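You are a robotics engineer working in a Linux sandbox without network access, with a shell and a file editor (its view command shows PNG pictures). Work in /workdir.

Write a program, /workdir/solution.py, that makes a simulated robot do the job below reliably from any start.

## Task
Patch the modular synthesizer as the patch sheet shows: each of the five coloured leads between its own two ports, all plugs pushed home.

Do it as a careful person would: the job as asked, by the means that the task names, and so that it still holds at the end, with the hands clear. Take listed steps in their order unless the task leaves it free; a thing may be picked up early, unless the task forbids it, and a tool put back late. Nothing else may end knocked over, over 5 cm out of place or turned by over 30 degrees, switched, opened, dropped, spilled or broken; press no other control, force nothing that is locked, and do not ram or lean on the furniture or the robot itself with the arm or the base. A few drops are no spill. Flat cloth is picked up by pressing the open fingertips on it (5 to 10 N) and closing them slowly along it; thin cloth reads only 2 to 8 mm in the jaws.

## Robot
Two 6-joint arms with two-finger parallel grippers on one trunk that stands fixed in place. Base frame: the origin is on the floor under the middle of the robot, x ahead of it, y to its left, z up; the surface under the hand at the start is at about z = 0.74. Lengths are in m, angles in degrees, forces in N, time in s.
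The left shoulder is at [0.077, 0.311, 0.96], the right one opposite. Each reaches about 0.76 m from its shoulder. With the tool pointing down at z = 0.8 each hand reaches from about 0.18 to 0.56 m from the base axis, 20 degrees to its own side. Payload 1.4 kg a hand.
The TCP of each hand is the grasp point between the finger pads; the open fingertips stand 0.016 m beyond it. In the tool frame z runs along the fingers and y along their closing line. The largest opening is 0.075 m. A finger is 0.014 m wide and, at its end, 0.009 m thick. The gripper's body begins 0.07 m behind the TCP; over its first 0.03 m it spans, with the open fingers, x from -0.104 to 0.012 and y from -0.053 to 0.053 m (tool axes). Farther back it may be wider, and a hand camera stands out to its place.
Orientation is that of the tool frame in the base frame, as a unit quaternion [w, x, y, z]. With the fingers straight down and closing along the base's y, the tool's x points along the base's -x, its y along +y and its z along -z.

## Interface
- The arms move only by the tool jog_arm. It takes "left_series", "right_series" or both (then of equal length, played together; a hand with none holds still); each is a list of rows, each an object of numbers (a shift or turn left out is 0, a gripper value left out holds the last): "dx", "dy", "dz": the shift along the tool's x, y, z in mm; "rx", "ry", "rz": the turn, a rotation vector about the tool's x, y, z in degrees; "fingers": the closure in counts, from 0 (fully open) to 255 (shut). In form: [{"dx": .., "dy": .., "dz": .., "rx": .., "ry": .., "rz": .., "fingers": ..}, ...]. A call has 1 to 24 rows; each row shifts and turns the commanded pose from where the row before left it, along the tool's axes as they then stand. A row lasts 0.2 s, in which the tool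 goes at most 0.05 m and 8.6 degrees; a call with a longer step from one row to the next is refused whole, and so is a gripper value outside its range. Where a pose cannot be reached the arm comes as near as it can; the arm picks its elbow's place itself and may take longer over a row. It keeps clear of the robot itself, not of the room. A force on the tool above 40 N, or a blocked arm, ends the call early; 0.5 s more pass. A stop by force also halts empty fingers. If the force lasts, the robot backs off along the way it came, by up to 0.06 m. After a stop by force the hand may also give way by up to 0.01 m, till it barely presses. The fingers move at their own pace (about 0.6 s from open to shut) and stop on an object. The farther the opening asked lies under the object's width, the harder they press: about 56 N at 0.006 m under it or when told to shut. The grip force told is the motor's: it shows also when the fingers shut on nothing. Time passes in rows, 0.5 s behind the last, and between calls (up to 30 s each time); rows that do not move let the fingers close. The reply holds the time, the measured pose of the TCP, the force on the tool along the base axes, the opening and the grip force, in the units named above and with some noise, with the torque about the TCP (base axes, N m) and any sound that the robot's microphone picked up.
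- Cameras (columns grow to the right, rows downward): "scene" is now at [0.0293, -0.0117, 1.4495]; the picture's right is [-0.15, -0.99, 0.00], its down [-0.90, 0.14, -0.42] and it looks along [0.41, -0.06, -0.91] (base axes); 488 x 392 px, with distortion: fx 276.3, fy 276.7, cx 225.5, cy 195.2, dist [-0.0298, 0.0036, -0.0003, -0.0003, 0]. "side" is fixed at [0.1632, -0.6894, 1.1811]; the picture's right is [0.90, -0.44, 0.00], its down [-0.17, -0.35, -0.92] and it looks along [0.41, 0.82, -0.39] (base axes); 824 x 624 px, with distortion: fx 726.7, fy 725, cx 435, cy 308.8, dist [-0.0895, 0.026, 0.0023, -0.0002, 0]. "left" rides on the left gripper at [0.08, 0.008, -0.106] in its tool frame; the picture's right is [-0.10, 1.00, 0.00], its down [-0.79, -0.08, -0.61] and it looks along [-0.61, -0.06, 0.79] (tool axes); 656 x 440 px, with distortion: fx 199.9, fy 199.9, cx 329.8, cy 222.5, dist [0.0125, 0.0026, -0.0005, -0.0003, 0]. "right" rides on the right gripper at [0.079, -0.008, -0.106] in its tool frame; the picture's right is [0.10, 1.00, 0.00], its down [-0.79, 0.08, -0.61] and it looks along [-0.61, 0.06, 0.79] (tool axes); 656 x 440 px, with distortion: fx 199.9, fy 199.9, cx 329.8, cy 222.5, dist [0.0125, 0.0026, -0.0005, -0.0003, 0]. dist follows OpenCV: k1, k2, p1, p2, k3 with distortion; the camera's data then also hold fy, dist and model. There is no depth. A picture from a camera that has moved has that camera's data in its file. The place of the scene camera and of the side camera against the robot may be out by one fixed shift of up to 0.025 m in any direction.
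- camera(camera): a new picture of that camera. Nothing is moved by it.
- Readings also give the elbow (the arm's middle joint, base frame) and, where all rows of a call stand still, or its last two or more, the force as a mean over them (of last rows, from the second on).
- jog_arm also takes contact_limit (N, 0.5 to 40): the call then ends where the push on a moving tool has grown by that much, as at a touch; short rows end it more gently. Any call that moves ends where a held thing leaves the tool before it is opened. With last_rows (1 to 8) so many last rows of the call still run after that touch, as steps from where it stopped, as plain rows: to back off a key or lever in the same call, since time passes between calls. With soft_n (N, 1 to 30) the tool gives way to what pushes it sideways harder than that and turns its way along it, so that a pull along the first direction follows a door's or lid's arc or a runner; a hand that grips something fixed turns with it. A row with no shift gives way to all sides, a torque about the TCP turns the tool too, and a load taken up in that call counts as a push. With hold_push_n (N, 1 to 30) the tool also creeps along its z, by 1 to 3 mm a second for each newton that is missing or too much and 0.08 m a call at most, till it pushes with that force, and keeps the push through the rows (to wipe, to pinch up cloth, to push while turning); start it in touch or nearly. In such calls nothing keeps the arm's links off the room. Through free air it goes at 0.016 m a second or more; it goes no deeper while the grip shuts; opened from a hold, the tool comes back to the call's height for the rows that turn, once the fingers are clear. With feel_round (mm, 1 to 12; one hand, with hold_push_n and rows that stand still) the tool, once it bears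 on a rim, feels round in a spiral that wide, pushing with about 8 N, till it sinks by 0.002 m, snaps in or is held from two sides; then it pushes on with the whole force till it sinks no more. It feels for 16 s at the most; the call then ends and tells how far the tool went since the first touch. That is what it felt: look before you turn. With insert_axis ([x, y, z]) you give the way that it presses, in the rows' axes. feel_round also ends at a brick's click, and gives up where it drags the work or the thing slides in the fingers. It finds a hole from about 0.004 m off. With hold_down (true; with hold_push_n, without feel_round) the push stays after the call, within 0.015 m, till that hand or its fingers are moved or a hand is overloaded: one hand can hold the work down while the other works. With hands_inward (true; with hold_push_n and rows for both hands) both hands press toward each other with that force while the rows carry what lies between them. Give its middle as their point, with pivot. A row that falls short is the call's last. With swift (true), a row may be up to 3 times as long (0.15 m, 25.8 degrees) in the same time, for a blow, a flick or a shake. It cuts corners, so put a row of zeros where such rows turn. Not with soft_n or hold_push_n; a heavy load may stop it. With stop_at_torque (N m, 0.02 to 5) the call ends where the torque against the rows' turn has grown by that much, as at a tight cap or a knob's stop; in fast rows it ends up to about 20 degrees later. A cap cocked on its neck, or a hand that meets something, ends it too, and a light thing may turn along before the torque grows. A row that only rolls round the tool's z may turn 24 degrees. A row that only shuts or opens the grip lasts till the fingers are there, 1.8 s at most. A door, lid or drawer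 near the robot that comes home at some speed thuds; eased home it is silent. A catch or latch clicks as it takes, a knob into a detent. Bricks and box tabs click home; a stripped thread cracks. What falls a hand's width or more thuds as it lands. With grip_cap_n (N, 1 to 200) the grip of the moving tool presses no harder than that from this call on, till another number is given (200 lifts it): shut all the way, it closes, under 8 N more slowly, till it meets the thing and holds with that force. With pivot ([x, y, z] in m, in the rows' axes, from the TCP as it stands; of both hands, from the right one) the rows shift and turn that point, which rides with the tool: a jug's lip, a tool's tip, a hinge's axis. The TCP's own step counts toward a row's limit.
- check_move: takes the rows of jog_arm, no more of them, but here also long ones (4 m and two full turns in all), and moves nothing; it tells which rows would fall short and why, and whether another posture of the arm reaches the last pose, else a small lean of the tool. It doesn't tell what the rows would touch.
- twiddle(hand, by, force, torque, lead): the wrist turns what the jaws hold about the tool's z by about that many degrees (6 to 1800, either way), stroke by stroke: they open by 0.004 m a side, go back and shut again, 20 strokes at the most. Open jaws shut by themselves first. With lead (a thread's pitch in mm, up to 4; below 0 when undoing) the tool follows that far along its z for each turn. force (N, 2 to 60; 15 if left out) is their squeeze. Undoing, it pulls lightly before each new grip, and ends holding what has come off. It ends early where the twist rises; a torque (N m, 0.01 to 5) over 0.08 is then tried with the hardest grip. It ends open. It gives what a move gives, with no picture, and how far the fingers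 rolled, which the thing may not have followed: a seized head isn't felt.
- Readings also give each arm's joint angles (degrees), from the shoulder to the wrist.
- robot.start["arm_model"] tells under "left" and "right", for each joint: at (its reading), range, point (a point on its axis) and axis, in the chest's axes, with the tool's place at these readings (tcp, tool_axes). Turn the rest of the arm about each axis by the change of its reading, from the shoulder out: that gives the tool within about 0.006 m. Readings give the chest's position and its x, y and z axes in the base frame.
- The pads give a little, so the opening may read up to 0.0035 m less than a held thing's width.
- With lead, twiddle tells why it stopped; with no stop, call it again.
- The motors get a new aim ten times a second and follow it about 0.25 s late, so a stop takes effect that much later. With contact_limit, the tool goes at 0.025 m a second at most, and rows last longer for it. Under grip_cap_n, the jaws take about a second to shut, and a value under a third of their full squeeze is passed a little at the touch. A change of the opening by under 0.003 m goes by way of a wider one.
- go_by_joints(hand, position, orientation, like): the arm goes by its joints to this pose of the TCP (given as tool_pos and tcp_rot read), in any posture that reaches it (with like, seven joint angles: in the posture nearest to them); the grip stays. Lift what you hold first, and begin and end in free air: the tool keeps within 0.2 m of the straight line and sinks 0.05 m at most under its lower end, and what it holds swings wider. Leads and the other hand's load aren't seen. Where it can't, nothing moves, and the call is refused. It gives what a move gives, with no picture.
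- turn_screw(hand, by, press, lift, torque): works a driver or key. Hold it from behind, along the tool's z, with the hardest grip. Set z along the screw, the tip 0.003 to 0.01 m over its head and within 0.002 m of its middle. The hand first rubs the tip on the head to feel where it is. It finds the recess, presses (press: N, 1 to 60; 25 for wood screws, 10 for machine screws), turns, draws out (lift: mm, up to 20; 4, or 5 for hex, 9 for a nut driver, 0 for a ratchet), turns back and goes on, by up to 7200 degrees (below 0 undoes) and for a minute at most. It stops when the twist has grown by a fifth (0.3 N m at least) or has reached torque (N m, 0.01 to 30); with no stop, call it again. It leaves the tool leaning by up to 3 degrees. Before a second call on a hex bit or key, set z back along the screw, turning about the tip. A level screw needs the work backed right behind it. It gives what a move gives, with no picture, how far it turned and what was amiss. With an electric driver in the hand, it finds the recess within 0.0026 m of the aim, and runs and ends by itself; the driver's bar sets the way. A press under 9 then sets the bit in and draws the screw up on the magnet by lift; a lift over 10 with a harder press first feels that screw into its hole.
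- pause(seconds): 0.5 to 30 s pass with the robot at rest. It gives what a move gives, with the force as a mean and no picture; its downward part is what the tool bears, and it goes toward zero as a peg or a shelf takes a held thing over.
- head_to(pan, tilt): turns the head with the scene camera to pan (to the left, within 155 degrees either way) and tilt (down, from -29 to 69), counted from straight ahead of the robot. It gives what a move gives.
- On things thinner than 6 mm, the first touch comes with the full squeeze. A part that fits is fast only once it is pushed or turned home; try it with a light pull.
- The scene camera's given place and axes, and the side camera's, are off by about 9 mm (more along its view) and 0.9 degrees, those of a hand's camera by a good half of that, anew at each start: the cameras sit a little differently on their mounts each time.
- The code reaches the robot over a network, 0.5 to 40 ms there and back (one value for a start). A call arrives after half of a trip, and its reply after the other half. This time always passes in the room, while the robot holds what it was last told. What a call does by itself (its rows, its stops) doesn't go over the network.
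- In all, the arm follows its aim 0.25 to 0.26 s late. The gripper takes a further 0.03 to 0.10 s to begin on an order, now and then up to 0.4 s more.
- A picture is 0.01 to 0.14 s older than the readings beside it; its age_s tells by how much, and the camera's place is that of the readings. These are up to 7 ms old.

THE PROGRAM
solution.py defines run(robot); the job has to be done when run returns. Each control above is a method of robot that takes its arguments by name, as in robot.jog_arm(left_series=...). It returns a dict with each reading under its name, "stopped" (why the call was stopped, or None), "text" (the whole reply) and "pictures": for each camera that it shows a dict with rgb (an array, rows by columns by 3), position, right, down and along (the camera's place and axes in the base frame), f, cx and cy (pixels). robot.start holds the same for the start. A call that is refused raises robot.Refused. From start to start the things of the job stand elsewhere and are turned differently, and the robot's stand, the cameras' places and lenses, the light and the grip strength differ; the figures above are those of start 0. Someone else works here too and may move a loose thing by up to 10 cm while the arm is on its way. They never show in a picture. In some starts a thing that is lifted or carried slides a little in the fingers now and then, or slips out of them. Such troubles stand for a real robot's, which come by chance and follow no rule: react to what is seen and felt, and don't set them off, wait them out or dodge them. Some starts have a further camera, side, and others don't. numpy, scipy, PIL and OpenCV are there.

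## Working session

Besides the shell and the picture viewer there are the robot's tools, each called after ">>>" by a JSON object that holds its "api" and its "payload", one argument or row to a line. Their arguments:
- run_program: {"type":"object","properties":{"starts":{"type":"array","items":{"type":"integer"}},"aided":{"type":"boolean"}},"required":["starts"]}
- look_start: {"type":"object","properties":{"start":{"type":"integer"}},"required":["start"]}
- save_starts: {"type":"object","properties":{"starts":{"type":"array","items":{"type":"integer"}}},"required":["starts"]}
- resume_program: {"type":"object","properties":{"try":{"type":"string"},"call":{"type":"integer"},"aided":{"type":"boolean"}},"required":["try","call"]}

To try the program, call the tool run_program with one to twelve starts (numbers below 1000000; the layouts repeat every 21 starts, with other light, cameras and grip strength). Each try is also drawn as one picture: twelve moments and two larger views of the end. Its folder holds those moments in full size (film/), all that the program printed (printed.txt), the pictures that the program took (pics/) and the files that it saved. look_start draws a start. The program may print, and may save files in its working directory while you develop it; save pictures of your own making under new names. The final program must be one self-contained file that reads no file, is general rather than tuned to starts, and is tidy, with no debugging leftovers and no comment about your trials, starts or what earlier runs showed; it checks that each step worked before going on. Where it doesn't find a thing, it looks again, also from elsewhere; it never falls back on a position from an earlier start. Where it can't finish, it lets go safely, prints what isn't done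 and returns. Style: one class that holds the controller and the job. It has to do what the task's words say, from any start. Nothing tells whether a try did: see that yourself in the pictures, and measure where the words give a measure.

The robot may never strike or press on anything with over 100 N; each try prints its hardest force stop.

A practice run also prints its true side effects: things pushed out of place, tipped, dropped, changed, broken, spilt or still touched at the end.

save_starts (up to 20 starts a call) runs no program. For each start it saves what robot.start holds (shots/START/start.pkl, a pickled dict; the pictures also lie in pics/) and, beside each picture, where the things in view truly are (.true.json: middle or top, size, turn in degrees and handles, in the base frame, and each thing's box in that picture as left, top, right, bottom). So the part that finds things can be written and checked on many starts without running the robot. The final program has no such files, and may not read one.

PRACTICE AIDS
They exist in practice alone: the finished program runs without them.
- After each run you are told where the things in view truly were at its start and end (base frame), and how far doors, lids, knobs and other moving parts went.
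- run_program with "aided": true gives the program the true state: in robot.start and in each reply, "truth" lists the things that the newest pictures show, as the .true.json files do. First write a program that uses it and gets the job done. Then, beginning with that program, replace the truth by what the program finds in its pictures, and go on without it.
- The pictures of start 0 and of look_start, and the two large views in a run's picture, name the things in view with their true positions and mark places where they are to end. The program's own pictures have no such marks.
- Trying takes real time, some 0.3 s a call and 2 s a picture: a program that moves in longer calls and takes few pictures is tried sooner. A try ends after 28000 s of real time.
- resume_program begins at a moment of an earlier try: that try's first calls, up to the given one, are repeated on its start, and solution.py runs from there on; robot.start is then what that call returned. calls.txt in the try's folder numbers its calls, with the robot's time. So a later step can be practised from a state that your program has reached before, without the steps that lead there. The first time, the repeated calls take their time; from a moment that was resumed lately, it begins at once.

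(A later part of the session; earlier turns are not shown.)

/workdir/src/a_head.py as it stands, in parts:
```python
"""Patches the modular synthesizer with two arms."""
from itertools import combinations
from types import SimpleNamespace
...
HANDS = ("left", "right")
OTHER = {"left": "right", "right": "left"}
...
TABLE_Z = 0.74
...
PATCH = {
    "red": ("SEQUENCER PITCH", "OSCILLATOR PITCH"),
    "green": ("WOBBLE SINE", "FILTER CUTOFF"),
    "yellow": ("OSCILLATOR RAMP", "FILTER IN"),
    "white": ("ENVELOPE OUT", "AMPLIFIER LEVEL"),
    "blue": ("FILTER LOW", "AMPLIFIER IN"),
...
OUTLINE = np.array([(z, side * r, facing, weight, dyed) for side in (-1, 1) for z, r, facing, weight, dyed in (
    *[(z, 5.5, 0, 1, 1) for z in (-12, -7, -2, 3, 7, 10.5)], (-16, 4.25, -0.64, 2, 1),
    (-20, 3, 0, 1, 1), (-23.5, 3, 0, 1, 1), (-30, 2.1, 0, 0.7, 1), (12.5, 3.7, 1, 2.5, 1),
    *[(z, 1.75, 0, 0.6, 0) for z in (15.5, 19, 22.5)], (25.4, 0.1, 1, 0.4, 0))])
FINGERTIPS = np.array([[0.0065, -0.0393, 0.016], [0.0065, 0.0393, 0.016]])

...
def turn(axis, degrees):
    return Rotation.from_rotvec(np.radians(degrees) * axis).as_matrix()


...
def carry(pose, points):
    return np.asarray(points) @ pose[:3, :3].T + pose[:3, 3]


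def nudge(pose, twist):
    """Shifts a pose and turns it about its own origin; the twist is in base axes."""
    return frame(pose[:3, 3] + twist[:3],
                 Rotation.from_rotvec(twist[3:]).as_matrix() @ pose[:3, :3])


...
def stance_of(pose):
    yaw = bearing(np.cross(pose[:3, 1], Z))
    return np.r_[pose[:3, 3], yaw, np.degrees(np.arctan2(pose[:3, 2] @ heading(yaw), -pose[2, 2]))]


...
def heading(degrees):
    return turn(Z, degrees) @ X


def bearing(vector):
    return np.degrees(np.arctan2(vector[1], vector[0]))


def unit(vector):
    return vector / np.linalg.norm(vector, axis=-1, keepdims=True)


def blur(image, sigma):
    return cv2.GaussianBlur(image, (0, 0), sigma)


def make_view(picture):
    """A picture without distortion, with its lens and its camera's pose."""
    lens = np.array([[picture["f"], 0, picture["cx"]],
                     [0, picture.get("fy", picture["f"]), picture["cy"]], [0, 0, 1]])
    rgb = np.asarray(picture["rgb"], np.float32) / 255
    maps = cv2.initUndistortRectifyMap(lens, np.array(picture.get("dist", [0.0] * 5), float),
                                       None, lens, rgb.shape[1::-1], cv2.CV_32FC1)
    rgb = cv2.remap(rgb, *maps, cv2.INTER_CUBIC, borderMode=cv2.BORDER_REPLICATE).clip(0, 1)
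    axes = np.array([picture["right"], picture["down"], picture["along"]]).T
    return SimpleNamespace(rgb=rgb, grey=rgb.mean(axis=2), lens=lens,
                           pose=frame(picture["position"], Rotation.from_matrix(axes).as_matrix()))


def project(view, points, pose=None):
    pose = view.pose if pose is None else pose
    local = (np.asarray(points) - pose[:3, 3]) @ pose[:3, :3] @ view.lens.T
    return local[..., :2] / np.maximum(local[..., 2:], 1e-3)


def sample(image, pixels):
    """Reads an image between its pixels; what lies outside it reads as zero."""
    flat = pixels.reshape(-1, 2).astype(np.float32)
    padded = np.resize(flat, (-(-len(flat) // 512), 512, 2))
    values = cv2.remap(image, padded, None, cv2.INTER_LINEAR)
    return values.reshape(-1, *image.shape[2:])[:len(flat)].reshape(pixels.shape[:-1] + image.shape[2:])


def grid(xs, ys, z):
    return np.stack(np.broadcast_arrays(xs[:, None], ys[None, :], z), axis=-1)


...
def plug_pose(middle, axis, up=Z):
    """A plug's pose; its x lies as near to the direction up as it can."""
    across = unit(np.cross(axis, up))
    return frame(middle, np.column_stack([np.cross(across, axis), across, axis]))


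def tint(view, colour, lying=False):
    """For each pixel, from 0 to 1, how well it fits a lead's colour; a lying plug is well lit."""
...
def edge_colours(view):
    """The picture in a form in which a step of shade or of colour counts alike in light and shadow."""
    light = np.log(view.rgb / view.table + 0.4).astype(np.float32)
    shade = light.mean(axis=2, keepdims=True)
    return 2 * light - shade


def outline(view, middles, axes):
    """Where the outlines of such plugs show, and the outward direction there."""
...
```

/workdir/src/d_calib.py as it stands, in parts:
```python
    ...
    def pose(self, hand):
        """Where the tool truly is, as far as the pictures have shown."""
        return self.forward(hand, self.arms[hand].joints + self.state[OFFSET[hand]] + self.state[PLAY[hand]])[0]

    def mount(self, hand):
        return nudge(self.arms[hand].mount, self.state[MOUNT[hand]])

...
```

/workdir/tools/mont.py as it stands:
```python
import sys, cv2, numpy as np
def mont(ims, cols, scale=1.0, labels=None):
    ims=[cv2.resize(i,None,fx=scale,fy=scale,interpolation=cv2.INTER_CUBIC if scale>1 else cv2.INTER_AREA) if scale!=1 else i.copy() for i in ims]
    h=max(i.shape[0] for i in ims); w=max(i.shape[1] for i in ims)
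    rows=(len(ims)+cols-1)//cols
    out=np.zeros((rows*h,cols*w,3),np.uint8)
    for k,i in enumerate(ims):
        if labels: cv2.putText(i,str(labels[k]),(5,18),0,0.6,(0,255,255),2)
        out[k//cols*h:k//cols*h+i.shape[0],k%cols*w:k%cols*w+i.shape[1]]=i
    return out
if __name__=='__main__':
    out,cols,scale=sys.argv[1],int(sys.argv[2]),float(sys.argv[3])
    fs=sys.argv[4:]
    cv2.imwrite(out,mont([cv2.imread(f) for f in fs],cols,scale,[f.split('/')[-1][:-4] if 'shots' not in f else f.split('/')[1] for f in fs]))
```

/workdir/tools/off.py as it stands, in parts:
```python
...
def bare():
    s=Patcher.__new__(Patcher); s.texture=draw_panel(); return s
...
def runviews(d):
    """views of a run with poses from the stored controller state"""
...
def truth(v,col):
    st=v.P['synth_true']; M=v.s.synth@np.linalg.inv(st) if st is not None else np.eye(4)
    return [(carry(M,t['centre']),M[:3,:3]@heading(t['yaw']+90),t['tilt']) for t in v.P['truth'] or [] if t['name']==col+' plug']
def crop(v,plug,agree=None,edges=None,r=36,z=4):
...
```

```bash
cd /workdir && cat > src/f_plug.py <<'EOF'

    def seek_plugs(self, view, colour, middles, axes, lying=False):
        """The best separate matches, as (score, middle, axis), among these middles and axes."""
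        gy, gx = np.gradient(blur(edge_colours(view), 0.6), axis=(0, 1))
        field = np.dstack([(gx * gx - gy * gy).sum(2), 2 * (gx * gy).sum(2)])
        field = blur(field / ((gx * gx + gy * gy).sum(2, keepdims=True) + 0.02 ** 2), 0.6)
        dye = tint(view, colour, lying)
        middles = middles[sample(dye, project(view, middles[:, None] + np.outer([0, 0.008], axes.mean(0)))).max(1) > 0.4]
        inner = np.array([-11, -5, 3, 9, -21, -29, -36, 19, 33])[:, None] / 1000
        shares = np.array([1, 1, 1, 1, 0.5, 0.5, 0.5, -0.5, -0.5]) / 5.5
        found = []
        for axis in axes if len(middles) else ():
            fill = sample(dye, project(view, middles[:, None] + inner * axis)) @ shares
            likely = np.nonzero(fill > min(0.3, 0.6 * fill.max()))[0]
            if len(likely):
                pixels, normals = outline(view, middles[likely], axis[None])
                nx, ny = normals[..., 0], normals[..., 1]
                edges = (sample(field, pixels) * np.stack([nx * nx - ny * ny, 2 * nx * ny], -1)).sum(-1)
                scores = edges @ OUTLINE_SHARES * (0.5 + 0.5 * fill[likely])
                found += [(scores[k], middles[likely[k]], axis) for k in np.argsort(-scores)[:80]]
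        best = []
        for match in sorted(found, key=lambda match: -match[0]):
            sight = unit(match[1] - view.pose[:3, 3])
            if all(np.linalg.norm(np.cross(other[1] - match[1], sight)) > 0.011 for other in best):
                best.append(match)
            if len(best) == 5:
                break
        return best

    def trace_edges(self, view, colours, dye, plug, reach):
        """The edge nearest to each point of a plug's outline: place, direction and trust."""
        pixels, normals = outline(view, plug[:3, 3], plug[:3, 2])
        steps = np.arange(-6, 6.1, 0.5)
        lines = pixels[:, None] + steps[:, None] * normals[:, None]
        along = (normals[:, ::-1] * (1, -1) * np.where(OUTLINE[:, 2:3], 0.5, 1.5))[:, None]
        profiles = sum(sample(colours, lines + k * along) for k in (-1, 0, 1)) / 3
        slopes = np.linalg.norm(np.gradient(profiles, 0.5, axis=1), axis=2)
        dyed = np.where(OUTLINE[:, 4:], 0.15 + 0.85 * sample(dye, lines - 1.5 * normals[:, None]), 0.7)
        merits = np.sqrt(slopes) * np.exp(-0.5 * (steps / reach) ** 2) * dyed
        merits[(slopes < np.roll(slopes, 1, 1)) | (slopes < np.roll(slopes, -1, 1)) | (abs(steps) > 5.6)] = 0
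        rows, at = np.arange(len(pixels)), merits.argmax(1).clip(1, len(steps) - 2)
        a, b, c = (slopes[rows, at + k] for k in (-1, 0, 1))
        shift = steps[at] + 0.25 * (a - c) / np.minimum(a - 2 * b + c, -1e-9)
        trust = b / (b + 0.03) * dyed[rows, at] * (merits[rows, at] > 0) * sample(view.clear, pixels)
        return pixels + shift.clip(-6, 6)[:, None] * normals, normals, trust

    def fit_plug(self, views, colour, guess, spread, lying=False):
        """Fits a plug's outline in these views; gives its pose and each view's share of agreeing edges.

        The spread tells how far the guess may be off: along its own x, y and z, and about its x and y.
        """
        images = [(edge_colours(view), tint(view, colour, lying)) for view in views]
        spread, x = np.r_[spread, 1e-9], np.zeros(6 + len(views))

        def posed(x):
            return guess @ nudge(np.eye(4), x[:6] * spread)

        def gaps(x):
            plug = posed(x)
            return np.array([((outline(view, plug[:3, 3], plug[:3, 2])[0] - places) * normals).sum(1) + 0.25 * swell
                             for view, swell, (places, normals, _) in zip(views, x[6:], edges)])
        for reach, slack in ((3, 2), (2, 1.2), (1.5, 0.8), (1, 0.6), (1, 0.6)):
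            edges = [self.trace_edges(view, *image, posed(x), reach) for view, image in zip(views, images)]
            trust = np.array([edge[2] for edge in edges])
            slopes = np.stack([(gaps(x + 0.01 * d) - gaps(x)).ravel() * 100 for d in np.eye(len(x))], axis=1)
            for _ in range(3):
                now = gaps(x)
                agree = trust / (1 + (now / slack) ** 2) ** 2
                weighted = slopes.T * agree.ravel() / 0.3 ** 2
                x -= np.linalg.solve(weighted @ slopes + np.eye(len(x)), weighted @ now.ravel() + x)
        self.debug = (edges, agree)
        return posed(x), agree @ OUTLINE_SHARES

    def refind_plug(self, views, colour, guess, reach, spread, lying=False):
        """Like fit_plug, but first seeks in the first view, as far as reach along the guess's y and z."""
        steps = np.arange(-reach, reach, 0.0005 if reach < 0.01 else 0.001)
        middles = carry(guess, grid(steps, steps, 0.0).reshape(-1, 3)[:, ::-1])
        axes = np.array([guess[:3, :3] @ turn(X, angle) @ Z for angle in (-8, -4, 0, 4, 8)])
        for _, middle, axis in self.seek_plugs(views[0], colour, middles, axes, lying)[:1]:
            return self.fit_plug(views, colour, plug_pose(middle, axis, guess[:3, 0]), spread, lying)
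        return guess, np.zeros(len(views))

    def find_hanging(self, views, colour, guess):
        """A hanging plug on which two views agree, with its share of agreeing edges."""
        steps = np.arange(-0.06, 0.06, 0.0012)
        matches = []
        for view in views:
            sight = heading(bearing(guess - view.pose[:3, 3]))
            sheet = carry(plug_pose(guess, -Z, sight), grid(steps, steps, 0.0).reshape(-1, 3)[:, ::-1])
            middles = np.vstack([sheet + depth * sight for depth in (-0.03, 0, 0.03)])
            axes = np.array([turn(sight, angle) @ -Z for angle in range(-18, 19, 6)])
            matches.append(self.seek_plugs(view, colour, middles, axes))
        eyes = np.array([view.pose[:3, 3] for view in views])
        best = (None, 0)
        for first, second in product(*matches):
            rays = np.array([first[1], second[1]]) - eyes
            ends = eyes + rays * np.linalg.lstsq(rays.T * (1, -1), eyes[1] - eyes[0], rcond=None)[0][:, None]
            if np.linalg.norm(ends[0] - ends[1]) < 0.006 and np.linalg.norm(ends[0] - guess) < 0.1:
                start = plug_pose(ends.mean(axis=0), unit(first[2] + second[2] + Z), X)
                plug, shares = self.fit_plug(views, colour, start, [0.004] * 3 + [0.1] * 2)
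                best = max(best, (plug, shares.min()), key=lambda fit: fit[1])
        return best

    def hide_fingers(self, view, hand):
        """Marks the part of a view that a hand's nearer finger covers."""
        side = np.sign(carry(np.linalg.inv(self.pose(hand)), view.pose[:3, 3])[1])
        corners = carry(self.pose(hand), [(x, side * y, z) for x, z in FINGER for y in (0.005, 0.012)])
        cv2.fillConvexPoly(view.clear, cv2.convexHull(project(view, corners).round().astype(np.int32)), 0)

    def table_colour(self, view):
        spots = sample(view.rgb, project(view, grid(np.arange(0.3, 0.45, 0.01), np.arange(-0.2, 0.2, 0.01), TABLE_Z)))
        spots = spots.reshape(-1, 3)
        shade = spots.mean(axis=1)
        return np.median(spots[shade > 0.6 * np.percentile(shade, 80)], axis=0)
EOF
python - <<'EOF'
s=open('src/a_head.py').read()
s=s.replace("from itertools import combinations","from itertools import combinations, product")
s=s.replace("FINGERTIPS = ","OUTLINE_SHARES = OUTLINE[:, 3] / OUTLINE[:, 3].sum()\nFINGER = ((0.008, 0.017), (-0.008, 0.017), (-0.07, -0.04), (0.01, -0.04))\nFINGERTIPS = ")
s=s.replace("grey=rgb.mean(axis=2), lens=lens,","grey=rgb.mean(axis=2), clear=np.ones(rgb.shape[:2], np.float32), lens=lens,")
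open('src/a_head.py','w').write(s)
EOF
cat > /tmp/t7.py <<'EOF'
exec(open('/workdir/tools/off.py').read())
rng=np.random.default_rng(0); ims=[]
for k,col in enumerate(PATCH):
    V=runviews(f'runs/024_start{k}'); s=bare(); out=[]
    for i,v in enumerate(V):
        if v.name.endswith('near'):
            tr=min(truth(v,col),key=lambda p:p[0][2])[0]; t0=time.time()
            P,q=s.find_hanging([V[i-1],v],col,tr+rng.normal(0,.015,3))
            if P is None: print(col,'none'); continue
            r=V[i+1]; sight=heading(bearing(tr-r.pose[:3,3])); B=np.c_[sight,np.cross(Z,sight),Z]; e=((P[:3,3]-tr)*1000@B).round(1)
            P,q2=s.refind_plug([r],col,plug_pose(P[:3,3],P[:3,2],sight),.006,[.003,.002,.002,.03,.01]); tr=min(truth(r,col),key=lambda p:p[0][2])[0]
            print(col,'hang',round(q,2),e,'round',q2.round(2),((P[:3,3]-tr)*1000@B).round(1),round(time.time()-t0,1))
    both={v.cam:v for v in V if v.name.endswith('both')}; c=both['right'].s
    for h in HANDS:
        own,oth=both[h],both[OTHER[h]]; T=c.pose(h); own.pose=T@c.mount(h); own.clear[:]=1; oth.clear[:]=1; c.hide_fingers(oth,h)
        tr=min(truth(oth,col),key=lambda p:np.linalg.norm(p[0]-T[:3,3])); fw=heading(stance_of(T)[3]); B=np.c_[fw,np.cross(Z,fw),Z]
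        for j in range(2):
            G=plug_pose(tr[0]+rng.normal(0,.002,3),unit(-Z+rng.normal(0,.06,3)),fw)
            P1,q1=s.refind_plug([own],col,G,.008,[.003,.002,.002,.05,.01])
            P,q=s.fit_plug([own,oth],col,P1,[.003,.002,.002,.05,.1])
            print('   ',h,q1.round(2),((P1[:3,3]-tr[0])*1000@B).round(1),q.round(2),((P[:3,3]-tr[0])*1000@B).round(1),np.degrees(P[:3,2]@B)[:2].round(1),tr[2])
        ims+=[crop(own,P,s.debug[1][0],z=3),crop(oth,P,s.debug[1][1],z=3)]
cv2.imwrite('v/a.png',mont(ims,8))
EOF
python /tmp/t7.py
```

```text
red hang 0.76 [1.5 0.  0.7] round [0.61] [-0.8  0.4 -0.1] 1.3
red hang 0.59 [ 0.7 -0.4  0.9] round [0.67] [-1.3 -0.9  0.5] 1.7
    left [0.65] [-1.  -0.8  0.4] [0.64 0.31] [ 0.9 -0.9  0.2] [3.5 0.1] 3
    left [0.65] [-1.7 -0.8  0.3] [0.64 0.3 ] [ 0.9 -0.9  0.2] [3.5 0.1] 3
    right [0.62] [-1.4 -1.9  0.6] [0.59 0.4 ] [-0.2 -1.8  0.6] [ 1.6 -0.4] 2
    right [0.61] [-1.8 -1.9  1. ] [0.61 0.19] [-2.4 -1.9  0.9] [-2.3 -0.6] 2
green hang 0.42 [-1.7  0.1 -0.1] round [0.49] [-0.6 -0.2 -0. ] 1.2
green hang 0.42 [3.2 1.1 0.6] round [0.53] [4.  0.2 1.6] 1.3
    left [0.16] [-0.7 -0.9 -0.5] [0.24 0.22] [-0.8 -0.9  0.2] [2.9 0.1] 2
    left [0.18] [-0.3 -0.9  0.2] [0.25 0.24] [-0.5 -1.7  0.3] [2.1 2.6] 2
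    right [0.44] [2.4 0.  1.7] [0.42 0.27] [-0.   0.1  1.3] [ 1.1 -0.3] 0
    right [0.41] [0.6 0.1 1.5] [0.41 0.28] [-0.1  0.   1.2] [ 1.2 -0.2] 0
yellow hang 0.52 [-9.8 -0.1  0.7] round [0.58] [-7.9  0.4  1.4] 1.5
yellow hang 0.44 [-26.5  -2.5   1.9] round [0.52] [-15.7  -0.7   1.5] 1.5
    left [0.44] [ 0.4 -1.3  0.4] [0.48 0.24] [-0.7 -1.2  0.4] [7.2 0.3] 8
    left [0.43] [ 1.8 -1.3  0.1] [0.46 0.24] [-0.8 -1.2  0.5] [7.4 0.3] 8
    right [0.65] [ 5.3 -0.2  2.4] [0.63 0.06] [ 3.3 -0.3  1.4] [6.5 0.8] 4
    right [0.64] [ 3.  -0.3  1.8] [0.61 0.07] [ 2.  -0.4  1.6] [3.8 0.7] 4
white hang 0.51 [-2.8  3.5  1.8] round [0.56] [-2.5  2.1  0.4] 5.6
white hang 0.61 [ 0.1 -0.4  0.3] round [0.61] [-3.7 -0.7  0.8] 7.8
    left [0.29] [ 0.5 -0.2  1.1] [0.26 0.23] [-0.9 -0.2  1.2] [ 6.1 -3.7] 4
    left [0.19] [ 1.6 -1.8  9.3] [0.26 0.15] [ 0.6 -1.8 10.5] [0.2 6.1] 4
    right [0.39] [-3.8  2.   1. ] [0.31 0.33] [-0.8  2.2  0.7] [-1.5 -3.8] 1
    right [0.41] [-3.1  2.   0.8] [0.3  0.33] [-0.8  2.2  0.8] [-1.6 -3.8] 1
blue hang 0.54 [-2.8  0.3  0.7] round [0.45] [-6.7  1.7 -1.2] 1.6
blue hang 0.53 [0.5 0.1 1. ] round [0.56] [-1.9  0.4  0.2] 0.9
    left [0.43] [-1.7  1.4  0.1] [0.28 0.18] [-0.   1.4 -0.3] [4.1 0.1] 5
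    left [0.43] [-1.1  1.4  0.1] [0.28 0.18] [ 0.   1.4 -0.3] [4.  0.1] 5
    right [0.52] [1.4 1.2 0.8] [0.54 0.41] [0.5 1.2 1. ] [-2.   0.2] 3
    right [0.53] [1.8 1.2 1.1] [0.55 0.41] [0.5 1.2 1. ] [-2.   0.2] 3
```

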